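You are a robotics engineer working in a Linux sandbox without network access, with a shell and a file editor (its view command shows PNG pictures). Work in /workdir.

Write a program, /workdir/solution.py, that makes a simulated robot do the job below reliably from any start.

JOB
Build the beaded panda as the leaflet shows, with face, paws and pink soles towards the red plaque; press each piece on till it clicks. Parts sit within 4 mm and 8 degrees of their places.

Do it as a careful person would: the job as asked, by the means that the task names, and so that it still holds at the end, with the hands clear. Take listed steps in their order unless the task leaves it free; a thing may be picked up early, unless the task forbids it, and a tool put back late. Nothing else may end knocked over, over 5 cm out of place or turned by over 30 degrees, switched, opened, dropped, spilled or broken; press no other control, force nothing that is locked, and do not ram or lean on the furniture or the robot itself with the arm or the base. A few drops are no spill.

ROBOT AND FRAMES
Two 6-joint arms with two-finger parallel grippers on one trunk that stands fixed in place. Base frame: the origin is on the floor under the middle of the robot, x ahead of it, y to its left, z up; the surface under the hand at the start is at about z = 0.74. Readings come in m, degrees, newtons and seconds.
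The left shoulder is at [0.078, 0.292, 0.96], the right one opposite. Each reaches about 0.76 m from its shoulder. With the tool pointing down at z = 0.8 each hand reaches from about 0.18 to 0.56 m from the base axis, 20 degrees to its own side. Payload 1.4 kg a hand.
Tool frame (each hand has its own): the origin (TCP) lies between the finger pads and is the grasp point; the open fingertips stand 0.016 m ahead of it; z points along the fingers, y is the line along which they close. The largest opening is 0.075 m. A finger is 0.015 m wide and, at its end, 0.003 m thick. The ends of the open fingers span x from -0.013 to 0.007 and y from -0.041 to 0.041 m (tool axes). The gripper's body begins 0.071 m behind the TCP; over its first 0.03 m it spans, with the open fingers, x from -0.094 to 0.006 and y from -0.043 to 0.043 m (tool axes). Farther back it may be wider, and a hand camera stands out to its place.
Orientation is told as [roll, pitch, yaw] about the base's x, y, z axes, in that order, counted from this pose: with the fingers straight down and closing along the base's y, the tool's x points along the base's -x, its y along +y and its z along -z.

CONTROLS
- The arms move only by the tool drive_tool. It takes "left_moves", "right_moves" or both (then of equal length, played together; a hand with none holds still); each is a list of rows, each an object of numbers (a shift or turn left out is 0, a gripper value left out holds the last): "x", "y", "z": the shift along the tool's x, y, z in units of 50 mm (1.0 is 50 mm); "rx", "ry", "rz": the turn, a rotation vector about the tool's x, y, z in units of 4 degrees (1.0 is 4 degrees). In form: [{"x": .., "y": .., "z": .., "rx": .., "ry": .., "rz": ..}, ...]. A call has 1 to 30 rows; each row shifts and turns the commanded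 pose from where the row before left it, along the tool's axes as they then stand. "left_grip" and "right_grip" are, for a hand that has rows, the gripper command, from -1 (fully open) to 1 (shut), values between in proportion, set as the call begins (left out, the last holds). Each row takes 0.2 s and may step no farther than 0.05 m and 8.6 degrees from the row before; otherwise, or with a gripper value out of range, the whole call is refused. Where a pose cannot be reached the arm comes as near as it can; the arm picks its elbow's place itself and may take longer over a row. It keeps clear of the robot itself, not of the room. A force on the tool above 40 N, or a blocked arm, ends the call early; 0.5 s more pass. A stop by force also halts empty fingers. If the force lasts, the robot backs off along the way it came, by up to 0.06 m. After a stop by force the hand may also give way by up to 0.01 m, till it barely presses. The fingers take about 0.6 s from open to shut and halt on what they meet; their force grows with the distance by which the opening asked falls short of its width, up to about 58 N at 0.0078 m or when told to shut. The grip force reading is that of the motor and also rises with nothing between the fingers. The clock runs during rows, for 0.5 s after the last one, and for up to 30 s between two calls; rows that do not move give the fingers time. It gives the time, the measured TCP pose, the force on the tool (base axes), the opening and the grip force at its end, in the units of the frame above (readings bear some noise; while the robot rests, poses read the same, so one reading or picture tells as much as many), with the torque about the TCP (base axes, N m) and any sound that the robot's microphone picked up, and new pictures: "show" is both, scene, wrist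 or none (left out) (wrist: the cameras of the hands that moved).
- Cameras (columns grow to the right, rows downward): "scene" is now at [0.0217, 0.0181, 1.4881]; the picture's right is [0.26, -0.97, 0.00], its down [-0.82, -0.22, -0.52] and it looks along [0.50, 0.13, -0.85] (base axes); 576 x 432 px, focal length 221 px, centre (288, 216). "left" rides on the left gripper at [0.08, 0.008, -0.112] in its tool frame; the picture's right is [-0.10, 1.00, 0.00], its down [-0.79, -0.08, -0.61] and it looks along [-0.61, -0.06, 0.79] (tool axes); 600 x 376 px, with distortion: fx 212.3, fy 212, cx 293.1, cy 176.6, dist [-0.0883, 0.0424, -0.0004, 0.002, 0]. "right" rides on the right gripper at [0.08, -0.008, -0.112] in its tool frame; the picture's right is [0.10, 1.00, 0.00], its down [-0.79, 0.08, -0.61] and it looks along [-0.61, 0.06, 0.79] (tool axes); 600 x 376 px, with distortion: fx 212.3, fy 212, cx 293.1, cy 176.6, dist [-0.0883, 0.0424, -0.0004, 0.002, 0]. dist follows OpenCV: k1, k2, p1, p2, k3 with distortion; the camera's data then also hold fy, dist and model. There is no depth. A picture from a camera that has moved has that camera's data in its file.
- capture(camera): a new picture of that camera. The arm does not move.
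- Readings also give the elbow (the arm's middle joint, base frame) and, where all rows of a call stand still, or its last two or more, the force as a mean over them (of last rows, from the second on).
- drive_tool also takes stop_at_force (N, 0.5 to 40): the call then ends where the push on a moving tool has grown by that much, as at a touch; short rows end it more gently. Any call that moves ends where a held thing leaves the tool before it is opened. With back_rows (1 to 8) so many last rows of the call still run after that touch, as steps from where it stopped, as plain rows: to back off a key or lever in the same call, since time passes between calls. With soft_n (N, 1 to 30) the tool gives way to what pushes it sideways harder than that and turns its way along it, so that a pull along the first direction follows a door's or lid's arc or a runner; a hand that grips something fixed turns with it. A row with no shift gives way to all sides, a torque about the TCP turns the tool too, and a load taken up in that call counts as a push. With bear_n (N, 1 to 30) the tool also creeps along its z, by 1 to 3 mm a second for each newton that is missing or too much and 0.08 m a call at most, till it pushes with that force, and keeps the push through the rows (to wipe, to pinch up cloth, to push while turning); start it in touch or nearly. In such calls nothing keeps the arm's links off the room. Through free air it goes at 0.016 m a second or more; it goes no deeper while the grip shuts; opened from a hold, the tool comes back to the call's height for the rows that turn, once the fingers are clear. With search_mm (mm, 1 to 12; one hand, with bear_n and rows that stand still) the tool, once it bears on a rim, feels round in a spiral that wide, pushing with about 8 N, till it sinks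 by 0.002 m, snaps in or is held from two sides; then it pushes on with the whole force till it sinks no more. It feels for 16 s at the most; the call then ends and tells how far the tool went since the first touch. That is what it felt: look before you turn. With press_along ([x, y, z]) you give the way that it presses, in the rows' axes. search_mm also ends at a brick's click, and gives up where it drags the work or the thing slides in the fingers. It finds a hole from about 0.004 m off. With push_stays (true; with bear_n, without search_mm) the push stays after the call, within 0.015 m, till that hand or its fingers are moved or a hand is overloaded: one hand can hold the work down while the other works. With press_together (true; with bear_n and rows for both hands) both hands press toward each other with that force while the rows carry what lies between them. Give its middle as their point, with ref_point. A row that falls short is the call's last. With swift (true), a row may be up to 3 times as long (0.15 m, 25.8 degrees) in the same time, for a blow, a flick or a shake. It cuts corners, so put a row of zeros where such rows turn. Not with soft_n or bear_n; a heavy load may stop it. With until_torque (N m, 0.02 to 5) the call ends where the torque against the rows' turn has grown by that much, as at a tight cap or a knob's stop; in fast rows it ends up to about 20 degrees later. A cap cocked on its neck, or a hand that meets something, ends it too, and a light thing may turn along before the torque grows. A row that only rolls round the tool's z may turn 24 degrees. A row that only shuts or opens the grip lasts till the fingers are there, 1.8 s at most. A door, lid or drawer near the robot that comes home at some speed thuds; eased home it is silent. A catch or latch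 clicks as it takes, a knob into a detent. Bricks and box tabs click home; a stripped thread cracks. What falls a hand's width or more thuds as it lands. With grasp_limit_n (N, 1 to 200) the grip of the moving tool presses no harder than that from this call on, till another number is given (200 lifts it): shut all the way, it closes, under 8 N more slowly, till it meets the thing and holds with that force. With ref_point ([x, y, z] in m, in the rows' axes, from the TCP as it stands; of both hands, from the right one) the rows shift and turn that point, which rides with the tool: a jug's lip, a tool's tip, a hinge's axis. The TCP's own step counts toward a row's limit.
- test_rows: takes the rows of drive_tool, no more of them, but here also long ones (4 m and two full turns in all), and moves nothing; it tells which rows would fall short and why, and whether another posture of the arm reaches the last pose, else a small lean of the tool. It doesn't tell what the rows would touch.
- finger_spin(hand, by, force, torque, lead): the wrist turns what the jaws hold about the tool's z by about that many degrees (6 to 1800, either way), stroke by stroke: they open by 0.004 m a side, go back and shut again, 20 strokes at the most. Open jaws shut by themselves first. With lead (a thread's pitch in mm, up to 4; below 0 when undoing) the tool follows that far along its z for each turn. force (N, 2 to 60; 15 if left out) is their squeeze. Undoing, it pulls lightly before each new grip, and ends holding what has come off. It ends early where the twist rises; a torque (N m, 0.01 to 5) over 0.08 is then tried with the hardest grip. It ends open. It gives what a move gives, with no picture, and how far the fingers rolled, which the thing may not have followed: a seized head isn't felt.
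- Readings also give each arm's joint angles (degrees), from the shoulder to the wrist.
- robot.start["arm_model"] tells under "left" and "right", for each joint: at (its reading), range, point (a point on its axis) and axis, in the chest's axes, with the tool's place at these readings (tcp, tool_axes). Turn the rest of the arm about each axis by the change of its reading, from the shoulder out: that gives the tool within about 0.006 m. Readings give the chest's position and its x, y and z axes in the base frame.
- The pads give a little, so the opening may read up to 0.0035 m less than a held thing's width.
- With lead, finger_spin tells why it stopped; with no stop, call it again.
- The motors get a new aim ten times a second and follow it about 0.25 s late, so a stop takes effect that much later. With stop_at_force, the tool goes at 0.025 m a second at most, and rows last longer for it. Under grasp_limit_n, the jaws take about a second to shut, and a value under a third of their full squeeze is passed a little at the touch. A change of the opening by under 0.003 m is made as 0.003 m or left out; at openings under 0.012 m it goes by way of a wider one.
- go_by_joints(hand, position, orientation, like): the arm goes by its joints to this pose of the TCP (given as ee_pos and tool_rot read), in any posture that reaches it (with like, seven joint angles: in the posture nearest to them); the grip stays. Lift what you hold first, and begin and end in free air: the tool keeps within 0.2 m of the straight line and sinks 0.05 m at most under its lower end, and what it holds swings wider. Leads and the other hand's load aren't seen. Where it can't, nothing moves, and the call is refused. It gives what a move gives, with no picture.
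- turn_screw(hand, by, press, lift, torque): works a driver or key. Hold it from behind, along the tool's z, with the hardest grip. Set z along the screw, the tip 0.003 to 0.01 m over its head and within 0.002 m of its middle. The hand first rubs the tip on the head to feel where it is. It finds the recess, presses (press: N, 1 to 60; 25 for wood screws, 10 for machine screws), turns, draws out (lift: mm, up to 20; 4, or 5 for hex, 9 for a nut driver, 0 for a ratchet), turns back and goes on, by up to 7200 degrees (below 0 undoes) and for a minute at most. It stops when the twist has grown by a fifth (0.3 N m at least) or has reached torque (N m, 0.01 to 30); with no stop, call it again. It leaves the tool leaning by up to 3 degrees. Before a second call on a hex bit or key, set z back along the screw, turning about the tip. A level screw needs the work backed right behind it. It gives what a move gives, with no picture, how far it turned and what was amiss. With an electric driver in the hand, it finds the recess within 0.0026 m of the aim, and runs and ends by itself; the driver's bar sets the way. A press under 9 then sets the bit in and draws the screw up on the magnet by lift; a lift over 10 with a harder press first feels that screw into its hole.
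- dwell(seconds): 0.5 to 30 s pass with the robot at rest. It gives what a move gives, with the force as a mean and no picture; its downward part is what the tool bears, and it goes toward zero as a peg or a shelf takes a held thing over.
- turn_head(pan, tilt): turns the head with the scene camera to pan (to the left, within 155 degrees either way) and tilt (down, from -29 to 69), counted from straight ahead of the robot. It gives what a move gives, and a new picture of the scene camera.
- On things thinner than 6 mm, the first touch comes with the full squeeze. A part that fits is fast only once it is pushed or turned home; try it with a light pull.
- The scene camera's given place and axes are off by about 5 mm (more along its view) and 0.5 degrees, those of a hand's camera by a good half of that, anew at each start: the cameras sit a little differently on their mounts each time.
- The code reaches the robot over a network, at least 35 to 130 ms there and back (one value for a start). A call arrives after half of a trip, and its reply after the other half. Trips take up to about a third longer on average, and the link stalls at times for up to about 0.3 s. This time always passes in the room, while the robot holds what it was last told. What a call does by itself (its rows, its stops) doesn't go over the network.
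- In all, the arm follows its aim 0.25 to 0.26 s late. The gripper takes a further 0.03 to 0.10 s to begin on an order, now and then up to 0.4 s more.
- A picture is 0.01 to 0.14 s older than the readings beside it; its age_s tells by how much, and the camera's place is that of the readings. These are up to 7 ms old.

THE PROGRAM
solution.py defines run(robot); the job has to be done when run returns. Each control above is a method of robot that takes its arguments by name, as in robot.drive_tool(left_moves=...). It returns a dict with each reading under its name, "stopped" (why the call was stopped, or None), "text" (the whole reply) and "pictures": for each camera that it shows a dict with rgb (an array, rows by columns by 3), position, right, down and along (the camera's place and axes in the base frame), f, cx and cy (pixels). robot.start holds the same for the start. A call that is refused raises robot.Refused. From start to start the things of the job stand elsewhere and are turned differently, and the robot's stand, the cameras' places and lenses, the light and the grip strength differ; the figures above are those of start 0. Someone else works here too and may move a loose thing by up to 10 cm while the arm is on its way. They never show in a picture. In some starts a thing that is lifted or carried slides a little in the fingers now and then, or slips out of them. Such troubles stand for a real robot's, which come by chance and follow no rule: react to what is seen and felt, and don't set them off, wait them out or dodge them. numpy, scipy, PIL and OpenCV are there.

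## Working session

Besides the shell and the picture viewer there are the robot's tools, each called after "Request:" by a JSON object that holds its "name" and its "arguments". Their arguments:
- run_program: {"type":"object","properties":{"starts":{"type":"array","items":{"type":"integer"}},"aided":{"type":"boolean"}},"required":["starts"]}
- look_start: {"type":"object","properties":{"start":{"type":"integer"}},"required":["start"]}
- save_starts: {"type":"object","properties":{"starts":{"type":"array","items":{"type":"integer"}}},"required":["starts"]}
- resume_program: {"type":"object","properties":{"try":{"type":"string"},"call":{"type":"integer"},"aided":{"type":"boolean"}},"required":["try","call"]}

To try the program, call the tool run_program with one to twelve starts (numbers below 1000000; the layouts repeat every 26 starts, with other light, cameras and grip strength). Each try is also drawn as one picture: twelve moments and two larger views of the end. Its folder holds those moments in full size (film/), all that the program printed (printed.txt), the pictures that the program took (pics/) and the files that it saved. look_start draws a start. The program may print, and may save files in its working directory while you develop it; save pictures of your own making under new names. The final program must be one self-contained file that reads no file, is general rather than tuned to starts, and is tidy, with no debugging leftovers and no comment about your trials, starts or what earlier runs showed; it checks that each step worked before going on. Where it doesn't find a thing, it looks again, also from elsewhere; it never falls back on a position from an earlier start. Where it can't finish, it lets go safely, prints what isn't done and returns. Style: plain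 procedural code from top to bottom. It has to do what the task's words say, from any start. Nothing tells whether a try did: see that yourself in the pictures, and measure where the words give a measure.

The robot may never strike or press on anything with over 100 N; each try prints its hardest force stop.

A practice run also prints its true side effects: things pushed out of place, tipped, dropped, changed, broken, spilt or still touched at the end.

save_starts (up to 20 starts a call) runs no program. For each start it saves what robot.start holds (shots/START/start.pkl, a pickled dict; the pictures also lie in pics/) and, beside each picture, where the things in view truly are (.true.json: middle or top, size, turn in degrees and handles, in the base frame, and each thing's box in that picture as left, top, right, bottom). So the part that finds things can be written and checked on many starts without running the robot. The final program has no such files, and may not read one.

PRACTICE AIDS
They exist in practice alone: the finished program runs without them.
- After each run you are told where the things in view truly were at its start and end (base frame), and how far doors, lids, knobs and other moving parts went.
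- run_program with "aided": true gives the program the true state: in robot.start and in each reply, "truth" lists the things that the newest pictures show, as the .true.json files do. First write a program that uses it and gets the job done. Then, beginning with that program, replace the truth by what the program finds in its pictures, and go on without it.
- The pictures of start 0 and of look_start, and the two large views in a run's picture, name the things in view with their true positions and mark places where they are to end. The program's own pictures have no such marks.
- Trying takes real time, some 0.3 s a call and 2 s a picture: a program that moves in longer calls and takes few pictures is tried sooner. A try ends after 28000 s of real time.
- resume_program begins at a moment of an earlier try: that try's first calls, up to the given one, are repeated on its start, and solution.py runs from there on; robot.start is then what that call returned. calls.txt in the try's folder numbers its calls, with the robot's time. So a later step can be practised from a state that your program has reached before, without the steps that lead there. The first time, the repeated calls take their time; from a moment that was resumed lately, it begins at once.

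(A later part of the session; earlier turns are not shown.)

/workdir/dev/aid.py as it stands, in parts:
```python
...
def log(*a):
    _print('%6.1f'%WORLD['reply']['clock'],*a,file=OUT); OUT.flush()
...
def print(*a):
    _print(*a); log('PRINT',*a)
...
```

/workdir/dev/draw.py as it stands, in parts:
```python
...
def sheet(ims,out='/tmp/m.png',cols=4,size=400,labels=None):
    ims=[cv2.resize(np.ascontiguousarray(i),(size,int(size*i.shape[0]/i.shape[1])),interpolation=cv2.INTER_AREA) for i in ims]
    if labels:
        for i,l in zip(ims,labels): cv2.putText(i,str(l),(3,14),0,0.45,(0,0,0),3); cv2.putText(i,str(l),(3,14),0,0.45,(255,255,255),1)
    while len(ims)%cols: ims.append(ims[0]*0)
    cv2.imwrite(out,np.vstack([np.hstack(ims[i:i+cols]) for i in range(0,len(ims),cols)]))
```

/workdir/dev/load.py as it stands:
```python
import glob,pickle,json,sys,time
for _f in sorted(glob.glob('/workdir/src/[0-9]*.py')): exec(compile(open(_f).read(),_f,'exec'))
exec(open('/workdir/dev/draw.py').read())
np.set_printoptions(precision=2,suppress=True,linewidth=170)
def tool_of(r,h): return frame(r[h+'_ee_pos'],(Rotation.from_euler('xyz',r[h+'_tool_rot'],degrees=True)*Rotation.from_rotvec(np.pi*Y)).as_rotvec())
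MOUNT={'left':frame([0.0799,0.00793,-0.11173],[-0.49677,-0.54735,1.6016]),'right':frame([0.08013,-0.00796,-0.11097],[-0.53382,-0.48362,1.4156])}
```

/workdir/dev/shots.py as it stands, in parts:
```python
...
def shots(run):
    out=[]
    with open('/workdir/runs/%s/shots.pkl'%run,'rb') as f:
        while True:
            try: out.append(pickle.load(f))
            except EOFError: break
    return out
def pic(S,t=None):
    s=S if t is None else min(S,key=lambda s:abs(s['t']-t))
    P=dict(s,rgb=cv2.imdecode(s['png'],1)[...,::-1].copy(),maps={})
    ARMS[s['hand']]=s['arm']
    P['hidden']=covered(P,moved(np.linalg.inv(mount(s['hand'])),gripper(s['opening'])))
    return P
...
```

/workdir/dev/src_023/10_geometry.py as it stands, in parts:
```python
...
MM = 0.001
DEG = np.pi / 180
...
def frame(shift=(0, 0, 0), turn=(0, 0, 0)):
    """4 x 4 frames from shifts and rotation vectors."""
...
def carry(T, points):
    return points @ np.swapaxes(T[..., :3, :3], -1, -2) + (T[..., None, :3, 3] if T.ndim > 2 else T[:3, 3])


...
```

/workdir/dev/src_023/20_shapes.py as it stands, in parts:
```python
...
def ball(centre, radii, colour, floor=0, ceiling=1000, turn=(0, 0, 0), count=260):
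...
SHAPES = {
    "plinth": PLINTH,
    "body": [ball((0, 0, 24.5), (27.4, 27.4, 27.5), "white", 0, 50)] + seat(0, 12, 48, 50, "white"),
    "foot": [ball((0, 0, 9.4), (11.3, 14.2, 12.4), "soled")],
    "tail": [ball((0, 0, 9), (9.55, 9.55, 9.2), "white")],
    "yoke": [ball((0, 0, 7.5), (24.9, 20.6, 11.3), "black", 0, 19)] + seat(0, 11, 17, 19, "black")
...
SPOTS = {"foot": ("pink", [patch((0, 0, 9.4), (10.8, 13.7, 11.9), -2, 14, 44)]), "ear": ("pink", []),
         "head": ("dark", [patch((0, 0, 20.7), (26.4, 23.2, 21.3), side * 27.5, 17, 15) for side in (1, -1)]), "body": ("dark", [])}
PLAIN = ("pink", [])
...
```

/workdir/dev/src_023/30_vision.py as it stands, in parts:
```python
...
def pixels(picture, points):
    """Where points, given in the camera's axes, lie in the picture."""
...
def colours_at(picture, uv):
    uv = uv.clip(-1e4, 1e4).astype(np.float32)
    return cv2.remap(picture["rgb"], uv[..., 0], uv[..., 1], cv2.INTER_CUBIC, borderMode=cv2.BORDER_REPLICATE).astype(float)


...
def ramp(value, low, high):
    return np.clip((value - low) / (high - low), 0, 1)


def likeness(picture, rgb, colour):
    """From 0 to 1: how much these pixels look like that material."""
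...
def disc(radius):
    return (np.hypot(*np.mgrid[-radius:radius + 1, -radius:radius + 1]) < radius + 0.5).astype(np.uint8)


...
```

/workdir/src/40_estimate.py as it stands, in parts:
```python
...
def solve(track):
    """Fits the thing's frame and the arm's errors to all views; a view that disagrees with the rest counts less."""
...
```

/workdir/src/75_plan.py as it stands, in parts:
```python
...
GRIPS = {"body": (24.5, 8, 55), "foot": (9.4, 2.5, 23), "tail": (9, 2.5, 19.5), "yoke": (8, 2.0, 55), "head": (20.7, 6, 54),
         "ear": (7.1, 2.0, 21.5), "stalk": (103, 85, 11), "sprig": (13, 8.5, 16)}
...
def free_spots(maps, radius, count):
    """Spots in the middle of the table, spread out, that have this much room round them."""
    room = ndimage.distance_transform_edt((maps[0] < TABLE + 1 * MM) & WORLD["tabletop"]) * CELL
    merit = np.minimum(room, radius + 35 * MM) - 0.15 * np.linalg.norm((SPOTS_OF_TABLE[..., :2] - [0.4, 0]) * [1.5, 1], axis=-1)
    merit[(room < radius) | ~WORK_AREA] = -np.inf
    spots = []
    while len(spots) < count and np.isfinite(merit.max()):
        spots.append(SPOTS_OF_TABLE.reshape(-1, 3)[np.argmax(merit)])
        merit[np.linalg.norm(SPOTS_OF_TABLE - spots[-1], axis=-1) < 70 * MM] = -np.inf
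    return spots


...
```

```bash
cd /workdir; for d in runs/029_*; do echo $d; grep -A6 " X " $d/out.txt | grep " X \|Error\|File" | cut -c1-170; done
```

```text
runs/029_start10
 135.7 X yoke goal 75 put at 76 rest [0, 0, 0] moved along/across [-29.  -3.  -6.] leans [51.2 40. ] [ 45. -35.]
 230.9 X yoke goal 150 put at 86 rest [85, 85, 85] moved along/across [ 6. -4. 10.] leans [45. 45.] [ 45. -40.]
 266.0 X trouble yoke the yoke has been moved
 304.5 X wrong kind
 397.2 X tail goal 75 put at 74 rest [73, 73, 73] moved along/across [ 4. -6.  1.] leans [-59.9  45. ] [ 60. -30.]
 482.7 X tail goal 150 put at 148 rest [143, 143, 143] moved along/across [ 0. -6.  0.] leans [60.5 40. ] [ 60. -35.]
 576.3 X tail goal 65 put at 63 rest [73, 73, 73] moved along/across [ 6. -1.  1.] leans [ 60. -35.] [60. 45.]
 662.7 X tail goal 0 put at 2 rest [0, 0, 0] moved along/across [-8. -1.  1.] leans [ 60. -30.] [15. 45.]
runs/029_start11
 147.0 X yoke goal 45 put at 44 rest [0, 0, 0] moved along/across [-13.   9. -18.] leans [47.4 30. ] [  0. -15.]
 197.6 X trouble yoke the fingers did not close on the yoke
 282.4 X wrong kind
 388.5 X tail goal 45 put at 44 rest [75, 75, 75] moved along/across [6. 4. 0.] leans [-45.  15.] [ 60. -30.]
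 471.3 X tail goal 120 put at 120 rest [128, 128, 128] moved along/across [ 2.  4. -1.] leans [60. 20.] [ 60. -25.]
 561.0 X tail goal 180 put at 178 rest [159, 159, 159] moved along/across [-4. -0. -1.] leans [60. 15.] [-75. -35.]
 654.3 X tail goal 95 put at 94 rest [94, 94, 94] moved along/across [ 2.  1. -0.] leans [-75. -35.] [60. 30.]
 754.0 X tail goal 10 put at 14 rest [0, 0, 0] moved along/across [-3. -6. -1.] leans [ 60. -35.] [60. 45.]
runs/029_start13
 143.6 X body goal 45 put at 44 rest [49, 49, 49] moved along/across [6. 7. 4.] leans [ 45.1 -25. ] [15. 20.]
 240.4 X body goal 120 put at 117 rest [130, 130, 130] moved along/across [ 5.  5. -6.] leans [ 30. -25.] [-75.  45.]
 338.4 X body goal 180 put at nan rest [48, 48, 48] moved along/across [60. -2. -2.] leans [92.3 10. ] [-75. -40.]
 338.4 X Traceback (most recent call last):
  File "solution.py", line 1857, in run
  File "solution.py", line 1816, in tumble
 490.6 X ear goal 45 put at 44 rest [0, 0, 0] moved along/across [-10.  -1.  -2.] leans [ 45. -10.] [60. 35.]
 583.4 X ear goal 120 put at 84 rest [160, 160, 160] moved along/across [19.  6. -2.] leans [60. 45.] [ 90. -40.]
 673.4 X ear goal 180 put at nan rest [143, 143, 143] moved along/across [ 0.  2. -2.] leans [90. 15.] [120.  -5.]
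 673.4 X Traceback (most recent call last):
  File "solution.py", line 1857, in run
  File "solution.py", line 1816, in tumble
 780.8 X tail goal 45 put at 46 rest [79, 79, 79] moved along/across [10. -1. -1.] leans [44.9 20. ] [ 75. -25.]
 865.2 X tail goal 120 put at 119 rest [122, 122, 122] moved along/across [ 3.  1. -1.] leans [75. 20.] [ 75. -20.]
 960.3 X tail goal 180 put at 178 rest [162, 162, 162] moved along/across [ 3. -4. -1.] leans [75. 30.] [-120.  -30.]
1050.4 X tail goal 95 put at 97 rest [130, 130, 130] moved along/across [ 6.  4. -1.] leans [-120.   35.] [-120.  -30.]
1142.8 X tail goal 10 put at 45 rest [115, 115, 115] moved along/across [24. 14. -1.] leans [-120.   45.] [-75. -40.]
runs/029_start14
 145.6 X head goal 75 put at 76 rest [83, 83, 83] moved along/across [12. -7.  4.] leans [37. 40.] [ 45. -35.]
 247.8 X head goal 150 put at 148 rest [125, 125, 125] moved along/across [-2. -3. -5.] leans [-135.  -30.] [45. 35.]
 350.5 X head goal 65 put at 65 rest [120, 120, 120] moved along/across [33. -7. -1.] leans [-135.  -30.] [30. 30.]
 441.6 X head goal 0 put at 38 rest [43, 43, 43] moved along/across [ 5. -0.  6.] leans [ 45. -40.] [45. 45.]
 577.6 X foot goal 75 put at 76 rest [70, 70, 70] moved along/across [-3.  8.  3.] leans [-51.  35.] [ 60. -40.]
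 678.5 X foot goal 150 put at 150 rest [149, 149, 149] moved along/across [-1. -8.  1.] leans [60. 45.] [-75. -35.]
 780.0 X foot goal 65 put at 69 rest [70, 70, 70] moved along/across [-9. 10.  3.] leans [-75. -35.] [60. 45.]
 879.6 X foot goal 0 put at nan rest [0, 0, 0] moved along/across [-0.  2.  4.] leans [ 60. -40.] [-135.   30.]
 879.6 X Traceback (most recent call last):
  File "solution.py", line 1857, in run
  File "solution.py", line 1844, in tumble
 984.1 X sprig goal 75 put at 66 rest [0, 0, 0] moved along/across [-17.   0. -12.] leans [-51.8 -20. ] [60. 45.]
1072.2 X sprig goal 150 put at 86 rest [121, 121, 121] moved along/across [10. -6. -9.] leans [ 60. -40.] [60. 45.]
1162.7 X sprig goal 65 put at 66 rest [0, 0, 0] moved along/across [-21.  -2. -12.] leans [60. 15.] [ 60. -40.]
1260.3 X sprig goal 0 put at 1 rest [0, 0, 0] moved along/across [-7.  7.  1.] leans [60. 45.] [ 0. 45.]
runs/029_start6
 146.5 X body goal 75 put at 74 rest [88, 88, 88] moved along/across [12. -4.  0.] leans [ 90.4 -40. ] [-105.   35.]
 230.9 X body goal 150 put at 148 rest [130, 130, 130] moved along/across [ 4.  1. -7.] leans [-105.  -30.] [-105.   30.]
 313.5 X body goal 65 put at 65 rest [94, 94, 94] moved along/across [21.  1. -1.] leans [-105.   40.] [-105.  -25.]
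 406.9 X body goal 0 put at 9 rest [0, 0, 0] moved along/across [-10.  -3.   4.] leans [-105.   45.] [ 30. -40.]
 468.2 X wrong kind
 564.8 X tail goal 75 put at 74 rest [71, 71, 71] moved along/across [-3. -4.  1.] leans [ 90. -40.] [45. 35.]
 656.9 X tail goal 150 put at 151 rest [152, 152, 152] moved along/across [-0. -2.  0.] leans [ 45. -40.] [45. 40.]
 739.9 X tail goal 65 put at 67 rest [71, 71, 71] moved along/across [-1.  2.  1.] leans [45. 45.] [ 60. -40.]
 838.2 X tail goal 0 put at 1 rest [0, 0, 0] moved along/across [4. 6. 1.] leans [-120.  -30.] [45. 40.]
runs/029_start7
 154.7 X body goal 45 put at 44 rest [57, 57, 57] moved along/across [13. -1.  3.] leans [-45.  15.] [ 60. -30.]
 246.4 X body goal 120 put at 122 rest [133, 133, 133] moved along/across [ 7. -1. -5.] leans [60. 30.] [ 75. -35.]
 330.7 X body goal 180 put at 178 rest [180, 180, 180] moved along/across [ 2. -1. -4.] leans [75. 20.] [ 60. -25.]
 415.9 X body goal 95 put at 95 rest [95, 95, 95] moved along/across [ 7. -1. -1.] leans [60.5 45. ] [ 75. -40.]
 509.0 X body goal 10 put at 10 rest [0, 0, 0] moved along/across [-10.   3.   3.] leans [75. 45.] [ 75. -40.]
 639.7 X ear goal 45 put at 46 rest [0, 0, 0] moved along/across [-12.   6.  -0.] leans [-44.9  -5. ] [45. 40.]
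 723.2 X ear goal 120 put at 79 rest [131, 131, 131] moved along/across [28.  5. -0.] leans [45. 45.] [ 45. -35.]
 816.6 X ear goal 180 put at 179 rest [162, 162, 162] moved along/across [20. -0. -1.] leans [45. 25.] [ 45. -25.]
 898.3 X ear goal 95 put at 97 rest [131, 131, 131] moved along/across [ 1.  3. -0.] leans [45. 35.] [ 45. -30.]
 988.3 X ear goal 10 put at 51 rest [120, 120, 120] moved along/across [11. -6. -0.] leans [45. 45.] [-120.  -35.]
1111.7 X tail goal 45 put at 44 rest [71, 71, 71] moved along/across [ 6. -0.  2.] leans [-45.  15.] [-105.  -30.]
1208.2 X tail goal 120 put at 121 rest [131, 131, 131] moved along/across [ 4. -1.  0.] leans [ 75. -10.] [-105.   40.]
1290.5 X tail goal 180 put at 179 rest [162, 162, 162] moved along/across [-6.  1.  1.] leans [75. 15.] [-105.  -35.]
1381.0 X tail goal 95 put at 97 rest [79, 79, 79] moved along/across [-8. -6.  1.] leans [-105.   35.] [-105.  -30.]
1471.3 X tail goal 10 put at 9 rest [102, 102, 102] moved along/across [-23. -16.   2.] leans [-105.   30.] [-135.  -40.]
runs/029_start8
 130.5 X head goal 75 put at 74 rest [76, 76, 76] moved along/across [ 3.  0. -0.] leans [-61.3  35. ] [-105.  -40.]
 222.9 X head goal 150 put at 151 rest [128, 128, 128] moved along/across [ 17.   5. -19.] leans [-105.   45.] [ 45. -30.]
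 274.4 X trouble head stopped in row 5 (left hand): the held thing left the tool; the commanded pose is now the measured one
 375.0 X foot goal 75 put at 76 rest [137, 137, 137] moved along/across [10. -4. -2.] leans [-31.1  45. ] [-120.  -30.]
 471.8 X foot goal 150 put at 152 rest [118, 118, 118] moved along/across [-3.  4. -2.] leans [-120.    5.] [ 30. -10.]
 562.6 X foot goal 65 put at 63 rest [80, 80, 80] moved along/across [5. 6. 0.] leans [ 30. -35.] [45. 20.]
 627.8 X trouble foot stopped in row 19 (left hand): the held thing left the tool; the commanded pose is now the measured one
 748.6 X sprig goal 75 put at 76 rest [0, 0, 0] moved along/across [-50.  -8. -16.] leans [ 8.8 45. ] [-120.  -30.]
 836.8 X sprig goal 150 put at 79 rest [121, 121, 121] moved along/across [ 10.   4. -10.] leans [-120.  -40.] [-120.   40.]
 859.0 X no plan sprig 65
runs/029_start9
 149.4 X head goal 45 put at 44 rest [0, 0, 0] moved along/across [-25.   1.   1.] leans [-20.3 -25. ] [ 0. 20.]
 243.1 X head goal 120 put at 84 rest [101, 101, 101] moved along/across [12.  7. -0.] leans [ 0. 45.] [-75. -40.]
 335.1 X head goal 180 put at 179 rest [136, 136, 136] moved along/across [ -1.  -0. -13.] leans [-75.  45.] [-90. -35.]
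 434.2 X head goal 95 put at 96 rest [128, 128, 128] moved along/across [29. -5. -8.] leans [90. -5.] [45. 35.]
 533.0 X head goal 10 put at 58 rest [128, 128, 128] moved along/across [44.  1. -7.] leans [ 45. -25.] [-75.  45.]
 658.5 X foot goal 45 put at 46 rest [109, 109, 109] moved along/across [ 15. -14.  -1.] leans [-107.6   20. ] [ 45. -25.]
 752.6 X foot goal 120 put at 119 rest [127, 127, 127] moved along/across [ 3. -2. -1.] leans [ 45. -10.] [ 45. -20.]
 845.3 X foot goal 180 put at 178 rest [125, 125, 125] moved along/across [-10.   5.  -2.] leans [45. 20.] [ 60. -35.]
 940.8 X foot goal 95 put at 95 rest [125, 125, 125] moved along/across [ 7.  1. -2.] leans [-120.  -25.] [0. 5.]
1033.4 X foot goal 10 put at 75 rest [80, 80, 80] moved along/across [-1. -2.  0.] leans [ -0. -10.] [60. 40.]
1164.2 X sprig goal 45 put at 44 rest [0, 0, 0] moved along/across [-14.   1. -11.] leans [-27.4  45. ] [-0.  0.]
1257.0 X sprig goal 120 put at 61 rest [0, 0, 0] moved along/across [-19.   2. -14.] leans [-0. 25.] [ 45. -35.]
1309.2 X trouble sprig the fingers met something on the way to the sprig
```

```bash
cd /workdir; cat > dev/cases.py <<'E'
exec(open('/workdir/dev/shots.py').read())
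def cases(pattern='029_*'):
    out=[]
    for d in sorted(glob.glob('/workdir/runs/'+pattern)):
        run=d.split('/')[-1]; S=shots(run)
        with open(d+'/cases.pkl','rb') as f:
            while True:
                try: c=pickle.load(f)
                except EOFError: break
                c['run']=run; c['shots']=[s for s in S if s['t']<=c['t']+0.01][-5:]; out.append(c)
    return out
def crop(P,c,r,size=200):
    c=carry(np.linalg.inv(P['camera']),np.array(c)); u,v=pixels(P,c); r=int(P['f']*r/c[2])
    im=cv2.getRectSubPix(P['rgb'],(2*r,2*r),(float(u),float(v)))
    return cv2.resize((255*(im[...,::-1]/255.)**0.6).astype(np.uint8),(size,size),interpolation=cv2.INTER_CUBIC)
E
cat > /tmp/v2.py <<'E'
exec(open('dev/cases.py').read())
C=cases(); pickle.dump(C,open('dev/cases029.pkl','wb'))
print([(i,c['name'],c['truth'] and c['truth']['tilt']) for i,c in enumerate(C)])
ims=[];labels=[]
for name,n in (('ear',3),('foot',3),('yoke',1)):
    for c in [c for c in C if c['name']==name and c['truth']['tilt']>5][::1 if name!='foot' else 3][:n]:
        for s in c['shots']:
            ims.append(crop(pic(s),carry(c['pose'],GRIPS[name][0]*MM*Z),0.045 if name=='yoke' else 0.022,180)); labels.append('%s %d'%(name,c['truth']['tilt']))
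sheet(ims,cols=5,size=180,labels=labels)
E
OMP_NUM_THREADS=1 python /tmp/v2.py
```

```text
[(0, 'yoke', 0), (1, 'yoke', 0), (2, 'tail', 73), (3, 'tail', 143), (4, 'tail', 73), (5, 'tail', 0), (6, 'yoke', 0), (7, 'tail', 75), (8, 'tail', 128), (9, 'tail', 159), (10, 'tail', 94), (11, 'tail', 0), (12, 'body', 49), (13, 'body', 130), (14, 'ear', 0), (15, 'ear', 160), (16, 'tail', 79), (17, 'tail', 122), (18, 'tail', 162), (19, 'tail', 130), (20, 'tail', 115), (21, 'head', 83), (22, 'head', 125), (23, 'head', 120), (24, 'head', 43), (25, 'foot', 70), (26, 'foot', 149), (27, 'foot', 70), (28, 'sprig', 0), (29, 'sprig', 121), (30, 'sprig', 0), (31, 'sprig', 0), (32, 'body', 88), (33, 'body', 130), (34, 'body', 94), (35, 'body', 0), (36, 'tail', 71), (37, 'tail', 152), (38, 'tail', 71), (39, 'tail', 0), (40, 'body', 57), (41, 'body', 133), (42, 'body', 180), (43, 'body', 95), (44, 'body', 0), (45, 'ear', 0), (46, 'ear', 131), (47, 'ear', 162), (48, 'ear', 131), (49, 'ear', 120), (50, 'tail', 71), (51, 'tail', 131), (52, 'tail', 162), (53, 'tail', 79), (54, 'tail', 102), (55, 'head', 76), (56, 'head', 128), (57, 'foot', 137), (58, 'foot', 118), (59, 'foot', 80), (60, 'sprig', 0), (61, 'sprig', 121), (62, 'head', 0), (63, 'head', 101), (64, 'head', 136), (65, 'head', 128), (66, 'head', 128), (67, 'foot', 109), (68, 'foot', 127), (69, 'foot', 125), (70, 'foot', 125), (71, 'foot', 80), (72, 'sprig', 0), (73, 'sprig', 0)]
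```

View /tmp/m.png

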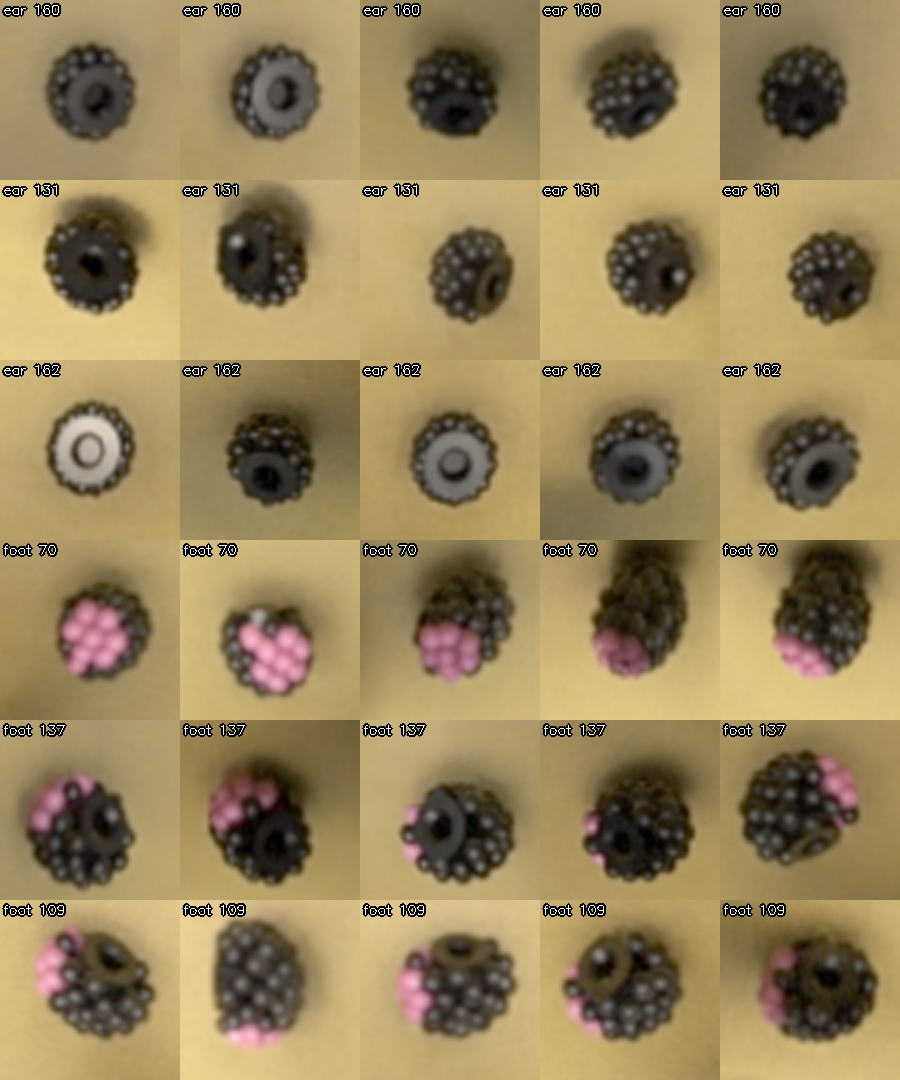

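```bash
cd /workdir; cat > src/72_toppled.py <<'E'


# ---------------------------------------------------------------- parts that have fallen

# The bare faces of each part, as (x, z, radius, up or down).
BARE = {"body": [(0, 0, 11.5, -1), (0, 50, 11, 1)], "head": [(0, 0, 11.5, -1), (17, 42, 7, 1), (-17, 42, 7, 1)], "foot": [(0, 0, 6, -1)],
        "ear": [(0, 0, 7, -1)], "tail": [(0, 0, 3.5, -1)], "yoke": [(0, 0, 11, -1), (0, 19, 10, 1)], "sprig": [(0, 0, 4, -1)], "stalk": []}
AROUND = np.c_[np.cos(np.arange(32) * np.pi / 16), np.sin(np.arange(32) * np.pi / 16)]
FINE = 0.5 * MM


def extent(name):
    """The middle of a part in its own frame, and how far it reaches from there."""
    points = np.vstack([piece for piece, _ in SHAPES[name]])
    middle = (62 if name == "stalk" else GRIPS[name][0]) * MM * Z
    return middle, np.linalg.norm(points - middle, axis=1).max()


def close_up(picture, name, centre):
    """A part as a camera would see it that looks straight at it: how far its outline reaches each way, and maps of its surface."""
    ahead = carry(np.linalg.inv(picture["camera"]), centre)
    turn = frame(turn=Rotation.align_vectors([ahead], [Z])[0].as_rotvec())
    half, distance = int((extent(name)[1] + 16 * MM) / FINE), np.linalg.norm(ahead)
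    grid = np.dstack(np.meshgrid(*[np.arange(-half, half + 1) * FINE] * 2))
    uv = pixels(picture, carry(turn, np.dstack([grid, np.full(grid.shape[:2], distance)])))
    rgb = colours_at(picture, uv)
    hidden = (ndimage.map_coordinates(picture["hidden"], uv.T[::-1], order=0, cval=1).T > 0)
    like = cv2.GaussianBlur(likeness(picture, rgb, SHAPES[name][0][1]), (0, 0), 1.5) * ~hidden
    labels, count = ndimage.label(ndimage.binary_fill_holes(cv2.morphologyEx((like > 0.5).astype(np.uint8), cv2.MORPH_CLOSE, disc(3))))
    near = np.exp(-np.sum(grid ** 2, -1) / (0.3 * half * FINE) ** 2)
    mask = labels == 1 + np.argmax(np.r_[ndimage.sum_labels(near, labels, 1 + np.arange(count)), 0])
    if mask.sum() < 200 or (cv2.dilate(mask.astype(np.uint8), disc(3))[hidden]).any():
        return None
    light = np.log(rgb.mean(-1).clip(0) + 12)
    xx, xy, yy = (ndimage.gaussian_filter(light, 1.6, order) for order in ((0, 2), (1, 1), (2, 0)))
    beads = cv2.GaussianBlur((-(xx + yy) / 2 - np.hypot((xx - yy) / 2, xy)).clip(0) * mask, (0, 0), 1.5)
    inner = cv2.erode(mask.astype(np.uint8), disc(2)) > 0
    evened = [cv2.GaussianBlur(light * mask, (0, 0), size) / (cv2.GaussianBlur(mask * 1.0, (0, 0), size) + 1e-6) for size in (3, 9)]
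    maps = {"bare": (0.55 - beads / beads[mask].mean()).clip(-1) * inner, "hole": np.tanh((evened[1] - evened[0] - 0.08) / 0.12) * inner,
            "pink": 2 * likeness(picture, rgb, "pink") - 1, "dark": 2 * ramp(np.median(light[mask]) - light, 0.3, 0.9) * mask - 0.6}
    return {"camera": picture["camera"] @ turn, "distance": distance, "reach": (grid[mask] @ AROUND.T).max(0), "maps": maps, "rgb": rgb, "mask": mask}


def marks_of(name):
    """Points on a part's surface that stand out, by kind, each with its normal and weight."""
    marks = {}
    k = np.arange(24) + 0.5
    round_ = np.sqrt(k / 24)[:, None] * np.c_[np.cos(2.4 * k), np.sin(2.4 * k), 0 * k]
    for x, z, radius, side in BARE[name]:
        marks.setdefault("bare", []).append(np.c_[(round_ * radius + [x, 0, z]) * MM, np.tile(np.r_[side * Z, radius / 24], (24, 1))])
    marks["hole"] = [np.r_[0, 0, 0, -Z, 2.0][None]]
    colour, patches = SPOTS.get(name, PLAIN)
    for points, normals in patches:
        step = len(points) // 16 + 1
        marks.setdefault(colour, []).append(np.c_[points, normals, np.full(len(points), 3 * step / len(points))][::step])
    return {kind: np.vstack(rows) for kind, rows in marks.items()}


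def rate_turns(view, name, centre, turns, parts=None):
    """How well a close-up shows the part with each of these turns about its middle, and by how much it is seen off."""
    def seen(points):
        points = points @ np.swapaxes(M[:, :3, :3], 1, 2) + M[:, None, :3, 3]
        return points[..., :2] * (view["distance"] / points[..., 2:])

    M = (np.linalg.inv(view["camera"]) @ frame(centre, turns) @ frame(-extent(name)[0])).astype(np.float32)
    points = np.vstack([piece for piece, _ in SHAPES[name]])
    corners = points[np.unique(np.argmax(points @ ball((0, 0, 0), 1, "", -1, count=200)[0].T, 0))].astype(np.float32)
    misses = view["reach"] - (seen(corners) @ AROUND.T.astype(np.float32)).max(1)
    basis, weight = np.c_[AROUND, np.ones(len(AROUND))], np.ones(misses.shape)
    for _ in range(3):
        shift = np.linalg.solve((basis.T * weight[:, None]) @ basis + np.diag([0, 0, 8]), ((weight * misses) @ basis)[..., None])[..., 0]
        weight = 1 / (1 + ((misses - shift @ basis.T) / (0.8 * MM)) ** 2)
    score = 6 * np.log(weight).mean(1)
    if parts is not None: parts['sil']=score.copy()
    for kind, marks in marks_of(name).items():
        square = -np.einsum("nb,kb->nk", M[:, 2, :3], marks[:, 3:6])
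        uv = (seen(marks[:, :3]) + shift[:, None, :2]) / FINE + len(view["maps"][kind]) // 2
        value = (ndimage.map_coordinates(view["maps"][kind], uv.T[::-1], order=1).T * ramp(square, 0.15, 0.7)) @ marks[:, 6]
        if parts is not None: parts[kind]=value
        score += value
    return score, shift[:, :2]
E
cat > dev/t_orient.py <<'E'
exec(open('/workdir/dev/cases.py').read())
C=pickle.load(open('dev/cases029.pkl','rb'))
for t in pickle.load(open('dev/toppled.pkl','rb')):
    tr=[k for k in t['shots'][0]['truth'] if k['tilt']>5 and t['name'] in k['name']][0]
    C.append(dict(name=t['name'],run=t['run'],shots=t['shots'][:5],truth=tr,pose=None,c=np.array(t['c'])))
def centre_of(c): return c['c'] if c['pose'] is None else carry(c['pose'],extent(c['name'])[0])
E
cat > /tmp/t1.py <<'E'
exec(open('dev/t_orient.py').read())
R=Rotation.random(6000,rng=1).as_rotvec()
out=[]
for i,c in enumerate(C):
    t0=time.time(); name=c['name']; cen=centre_of(c)
    V=[v for v in (close_up(pic(s),name,cen) for s in c['shots']) if v]
    if not V: print(i,name,'no views'); continue
    PP=[{} for v in V]
    sc=sum(rate_turns(v,name,cen,R,p)[0] for v,p in zip(V,PP)); k=np.argmax(sc)
    ax=Rotation.from_rotvec(R).as_matrix()[:,:,2]; tilt=np.arccos(ax[:,2])/DEG
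    err=np.nan if c['pose'] is None else np.arccos(np.clip(ax[k]@c['pose'][:3,2],-1,1))/DEG
    far=ax@ax[k]<np.cos(35*DEG)
    out.append((i,c,V,PP))
    print(i,name,len(V),'true',c['truth']['tilt'],'est %.0f err %.0f'%(tilt[k],err),'margin %.1f vs up %.1f'%(sc[k]-sc[far].max(),sc[k]-sc[tilt<12].max()),{q:round(float(sum(p[q][k] for p in PP)),1) for q in PP[0]},'BAD'*bool(abs(tilt[k]-c['truth']['tilt'])>20 or err>35))
E
OMP_NUM_THREADS=1 python /tmp/t1.py | sort -k2,2 -s
```

```text
12 body 4 true 49 est 48 err 7 margin 11.3 vs up 19.2 {'sil': -3.9, 'bare': 10.6, 'hole': 0.0} 
13 body 5 true 130 est 138 err 9 margin 9.0 vs up 20.9 {'sil': -8.5, 'bare': 13.8, 'hole': 2.8} 
32 body 5 true 88 est 89 err 1 margin 8.7 vs up 11.0 {'sil': -18.4, 'bare': -0.2, 'hole': -0.5} 
33 body 5 true 130 est 133 err 3 margin 9.6 vs up 14.1 {'sil': -40.0, 'bare': 7.9, 'hole': 0.6} 
34 body 5 true 94 est 94 err 8 margin 12.8 vs up 18.5 {'sil': -23.4, 'bare': -0.2, 'hole': 0.0} 
35 body 5 true 0 est 178 err 177 margin 0.2 vs up 0.2 {'sil': -8.0, 'bare': 16.8, 'hole': 0.8} BAD
40 body 4 true 57 est 58 err 3 margin 16.6 vs up 21.3 {'sil': -12.2, 'bare': 7.6, 'hole': 0.0} 
41 body 5 true 133 est 140 err 11 margin 10.2 vs up 17.0 {'sil': -20.0, 'bare': 12.3, 'hole': 5.8} 
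42 body 5 true 180 est 177 err 3 margin 10.0 vs up 10.2 {'sil': -8.4, 'bare': 18.2, 'hole': 9.0} 
43 body 5 true 95 est 92 err 3 margin 12.0 vs up 15.7 {'sil': -22.0, 'bare': -0.4, 'hole': 0.0} 
44 body 4 true 0 est 178 err 177 margin 3.3 vs up 3.3 {'sil': -8.2, 'bare': 12.3, 'hole': 4.5} BAD
74 body 5 true 48 est 44 err nan margin 20.1 vs up 19.3 {'sil': -8.7, 'bare': 6.6, 'hole': 0.0} 
14 ear 5 true 0 est 6 err 7 margin 0.1 vs up 0.0 {'sil': -2.0, 'bare': 0.0, 'hole': 0.0} 
15 ear 5 true 160 est 169 err 29 margin 12.0 vs up 13.1 {'sil': -3.6, 'bare': 4.0, 'hole': 9.0} 
45 ear 5 true 0 est 61 err 60 margin 0.0 vs up 0.0 {'sil': -2.2, 'bare': 0.0, 'hole': 0.0} BAD
46 ear 5 true 131 est 146 err 82 margin 13.2 vs up 14.7 {'sil': -8.0, 'bare': 5.4, 'hole': 8.8} BAD
47 ear 5 true 162 est 158 err 38 margin 4.6 vs up 10.9 {'sil': -3.4, 'bare': 3.3, 'hole': 7.9} BAD
48 ear 5 true 131 est 143 err 16 margin 8.5 vs up 11.1 {'sil': -8.4, 'bare': 3.9, 'hole': 4.3} 
49 ear 5 true 120 est 125 err 6 margin 6.2 vs up 9.0 {'sil': -7.2, 'bare': 3.2, 'hole': 3.3} 
25 foot 5 true 70 est 62 err 10 margin 2.3 vs up 23.3 {'sil': -25.0, 'bare': 0.0, 'hole': 0.0, 'pink': 7.2} 
26 foot 5 true 149 est 145 err 8 margin 8.2 vs up 16.3 {'sil': -8.1, 'bare': 5.1, 'hole': 5.3, 'pink': 5.4} 
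27 foot 5 true 70 est 75 err 33 margin 1.5 vs up 24.1 {'sil': -18.3, 'bare': 0.9, 'hole': 0.8, 'pink': 9.8} 
57 foot 5 true 137 est 142 err 8 margin 6.8 vs up 10.2 {'sil': -9.9, 'bare': 5.4, 'hole': 5.6, 'pink': 1.7} 
58 foot 5 true 118 est 120 err 3 margin 4.4 vs up 7.3 {'sil': -7.7, 'bare': 3.4, 'hole': 2.8, 'pink': 1.4} 
59 foot 5 true 80 est 22 err 98 margin 2.8 vs up 1.2 {'sil': -5.4, 'bare': 0.0, 'hole': 0.0, 'pink': 4.2} BAD
67 foot 5 true 109 est 120 err 16 margin 5.1 vs up 5.1 {'sil': -7.5, 'bare': 3.6, 'hole': 6.6, 'pink': 0.4} 
68 foot 5 true 127 est 128 err 22 margin 5.6 vs up 8.5 {'sil': -7.0, 'bare': 3.6, 'hole': 4.9, 'pink': 2.6} 
69 foot 5 true 125 est 134 err 29 margin 1.5 vs up 1.7 {'sil': -9.7, 'bare': 3.4, 'hole': 3.6, 'pink': 1.6} 
70 foot 5 true 125 est 131 err 26 margin 2.6 vs up 2.6 {'sil': -8.9, 'bare': 2.2, 'hole': 3.2, 'pink': 3.0} 
71 foot 5 true 80 est 30 err 105 margin 0.1 vs up 1.4 {'sil': -9.6, 'bare': 0.0, 'hole': 0.0, 'pink': 3.3} BAD
21 head 5 true 83 est 86 err 3 margin 28.0 vs up 49.9 {'sil': -19.1, 'bare': 2.8, 'hole': 0.0, 'dark': 5.8} 
22 head 5 true 125 est 128 err 7 margin 23.5 vs up 48.6 {'sil': -16.0, 'bare': 6.5, 'hole': 0.8, 'dark': 3.9} 
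23 head 5 true 120 est 121 err 1 margin 24.1 vs up 55.5 {'sil': -17.7, 'bare': 8.2, 'hole': 2.1, 'dark': 0.0} 
24 head 4 true 43 est 46 err 7 margin 11.1 vs up 23.3 {'sil': -21.2, 'bare': 2.3, 'hole': 0.0, 'dark': 5.4} 
55 head 5 true 76 est 85 err 10 margin 12.7 vs up 27.9 {'sil': -46.4, 'bare': -0.5, 'hole': 0.0, 'dark': -0.3} 
56 head 5 true 128 est 127 err 48 margin 16.6 vs up 41.5 {'sil': -33.8, 'bare': 10.3, 'hole': 2.1, 'dark': 0.0} BAD
62 head 5 true 0 est 6 err 7 margin 18.8 vs up 0.0 {'sil': -51.3, 'bare': 8.0, 'hole': 0.0, 'dark': -1.7} 
63 head 5 true 101 est 99 err 3 margin 30.7 vs up 55.6 {'sil': -15.3, 'bare': -0.9, 'hole': 0.0, 'dark': 13.7} 
64 head 5 true 136 est 137 err 29 margin 22.0 vs up 44.6 {'sil': -40.9, 'bare': 5.8, 'hole': 1.6, 'dark': 0.0} 
65 head 5 true 128 est 135 err 26 margin 28.7 vs up 56.7 {'sil': -20.6, 'bare': 10.8, 'hole': 4.5, 'dark': 0.0} 
66 head 5 true 128 est 138 err 30 margin 14.7 vs up 43.2 {'sil': -23.2, 'bare': 4.6, 'hole': 1.4, 'dark': 0.0} 
75 head 5 true 120 est 125 err nan margin 22.8 vs up 57.4 {'sil': -19.3, 'bare': 9.2, 'hole': 3.2, 'dark': 6.2} 
76 head 5 true 124 est 134 err nan margin 15.5 vs up 41.0 {'sil': -31.2, 'bare': 15.3, 'hole': -2.6, 'dark': -0.1} 
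79 head 5 true 125 est 130 err nan margin 30.5 vs up 50.9 {'sil': -20.6, 'bare': 10.3, 'hole': 2.8, 'dark': 1.1} 
81 head 5 true 128 est 34 err nan margin 2.3 vs up 7.1 {'sil': -167.6, 'bare': 1.9, 'hole': 0.0, 'dark': 5.1} BAD
28 sprig 5 true 0 est 3 err 2 margin 26.3 vs up 0.0 {'sil': -11.6, 'bare': 0.0, 'hole': 0.0} 
29 sprig 5 true 121 est 117 err 9 margin 32.1 vs up 54.1 {'sil': -17.9, 'bare': 0.9, 'hole': 1.0} 
30 sprig 5 true 0 est 6 err 6 margin 19.1 vs up 0.0 {'sil': -11.4, 'bare': 0.0, 'hole': 0.0} 
31 sprig 4 true 0 est 3 err 2 margin 19.7 vs up 0.0 {'sil': -15.8, 'bare': 0.0, 'hole': 0.0} 
60 sprig 5 true 0 est 10 err 10 margin 19.0 vs up 0.0 {'sil': -14.6, 'bare': 0.0, 'hole': 0.0} 
61 sprig 5 true 121 est 131 err 10 margin 21.3 vs up 48.9 {'sil': -20.4, 'bare': 1.7, 'hole': 1.3} 
72 sprig 5 true 0 est 6 err 6 margin 21.5 vs up 0.0 {'sil': -17.3, 'bare': 0.0, 'hole': 0.0} 
73 sprig 5 true 0 est 7 err 7 margin 26.1 vs up 0.0 {'sil': -18.4, 'bare': 0.0, 'hole': 0.0} 
78 sprig 5 true 120 est 125 err nan margin 24.8 vs up 45.0 {'sil': -18.0, 'bare': 1.6, 'hole': 4.7} 
80 sprig 5 true 120 est 114 err nan margin 22.9 vs up 50.5 {'sil': -26.5, 'bare': 0.9, 'hole': 2.2} 
82 stalk 2 true 90 est 91 err nan margin 7.0 vs up 65.9 {'sil': -7.2, 'hole': 0.0} 
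83 stalk 4 true 90 est 87 err nan margin 5.2 vs up 118.0 {'sil': -19.3, 'hole': -0.1} 
2 tail 5 true 73 est 94 err 37 margin 0.3 vs up 0.4 {'sil': -2.8, 'bare': 0.3, 'hole': 0.6} BAD
3 tail 5 true 143 est 149 err 13 margin 12.5 vs up 12.5 {'sil': -3.2, 'bare': 5.4, 'hole': 7.5} 
4 tail 5 true 73 est 95 err 49 margin 3.3 vs up 3.9 {'sil': -4.7, 'bare': 0.1, 'hole': 4.7} BAD
5 tail 5 true 0 est 110 err 109 margin 0.7 vs up 1.2 {'sil': -4.2, 'bare': -0.7, 'hole': 2.5} BAD
7 tail 5 true 75 est 11 err 71 margin 0.2 vs up 0.0 {'sil': -2.6, 'bare': 0.0, 'hole': 0.0} BAD
8 tail 5 true 128 est 135 err 7 margin 9.2 vs up 9.8 {'sil': -3.5, 'bare': 4.3, 'hole': 6.0} 
9 tail 5 true 159 est 169 err 10 margin 14.5 vs up 14.5 {'sil': -2.0, 'bare': 7.0, 'hole': 7.7} 
10 tail 5 true 94 est 106 err 12 margin 3.6 vs up 3.6 {'sil': -4.0, 'bare': 1.3, 'hole': 3.0} 
11 tail 5 true 0 est 92 err 91 margin 0.4 vs up 0.4 {'sil': -3.5, 'bare': -1.8, 'hole': 3.1} BAD
16 tail 5 true 79 est 122 err 146 margin 1.0 vs up 1.3 {'sil': -9.4, 'bare': -0.4, 'hole': 2.6} BAD
17 tail 5 true 122 est 135 err 15 margin 12.1 vs up 13.4 {'sil': -2.8, 'bare': 5.6, 'hole': 7.9} 
18 tail 5 true 162 est 169 err 14 margin 16.8 vs up 16.9 {'sil': -2.5, 'bare': 7.5, 'hole': 9.6} 
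19 tail 5 true 130 est 146 err 16 margin 6.4 vs up 6.5 {'sil': -3.4, 'bare': 3.8, 'hole': 3.0} 
20 tail 5 true 115 est 135 err 68 margin 6.9 vs up 7.1 {'sil': -5.3, 'bare': 3.5, 'hole': 3.9} BAD
36 tail 5 true 71 est 106 err 131 margin 0.1 vs up 0.1 {'sil': -3.8, 'bare': -0.4, 'hole': 1.4} BAD
37 tail 5 true 152 est 169 err 18 margin 9.3 vs up 10.1 {'sil': -2.3, 'bare': 5.2, 'hole': 5.2} 
38 tail 5 true 71 est 15 err 71 margin 0.2 vs up 0.0 {'sil': -2.5, 'bare': 0.0, 'hole': 0.0} BAD
39 tail 5 true 0 est 98 err 98 margin 1.7 vs up 2.8 {'sil': -3.4, 'bare': -0.6, 'hole': 4.3} BAD
50 tail 5 true 71 est 98 err 62 margin 0.4 vs up 1.0 {'sil': -8.7, 'bare': -0.3, 'hole': 2.4} BAD
51 tail 5 true 131 est 146 err 19 margin 7.6 vs up 7.6 {'sil': -3.1, 'bare': 4.4, 'hole': 3.6} 
52 tail 5 true 162 est 157 err 7 margin 12.6 vs up 12.9 {'sil': -2.9, 'bare': 6.0, 'hole': 7.1} 
53 tail 5 true 79 est 103 err 130 margin 0.2 vs up 0.5 {'sil': -3.6, 'bare': -0.7, 'hole': 1.7} BAD
54 tail 5 true 102 est 109 err 139 margin 3.9 vs up 4.0 {'sil': -6.9, 'bare': 1.4, 'hole': 3.2} BAD
77 tail 5 true 79 est 96 err nan margin 0.6 vs up 0.7 {'sil': -2.6, 'bare': 0.2, 'hole': 1.2} 
84 tail 5 true 111 est 120 err nan margin 2.2 vs up 2.4 {'sil': -2.7, 'bare': 1.1, 'hole': 1.4} 
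0 yoke 5 true 0 est 167 err 168 margin 3.7 vs up 3.7 {'sil': -21.0, 'bare': 15.4, 'hole': -1.2} BAD
1 yoke 3 true 0 est 164 err 80 margin 5.7 vs up 9.5 {'sil': -25.9, 'bare': 9.2, 'hole': 2.5} BAD
6 yoke 5 true 0 est 179 err 178 margin 14.0 vs up 22.2 {'sil': -16.7, 'bare': 15.1, 'hole': 1.4} BAD
```

```bash
cd /workdir; cat > /tmp/t2.py <<'E'
exec(open('dev/t_orient.py').read())
ims=[];labels=[]
for i in map(int,sys.argv[1:]):
    c=C[i]; name=c['name']; cen=centre_of(c)
    for s in c['shots']:
        v=close_up(pic(s),name,cen)
        if not v: ims.append(np.zeros((220,220,3),np.uint8)); labels.append(''); continue
        im=cv2.resize((255*(v['rgb'][...,::-1].clip(0,255)/255.)**0.6).astype(np.uint8),(220,220),interpolation=cv2.INTER_CUBIC); k=220/len(v['rgb'])
        cs,_=cv2.findContours(cv2.resize(v['mask'].astype(np.uint8),(220,220)),0,1); cv2.drawContours(im,cs,-1,(0,255,0),1)
        ims.append(im); labels.append('%d %s %d'%(i,name,c['truth']['tilt']))
sheet(ims,cols=5,size=220,labels=labels)
E
OMP_NUM_THREADS=1 python /tmp/t2.py 6 81 62 33 54
```

```text
(no output)
```

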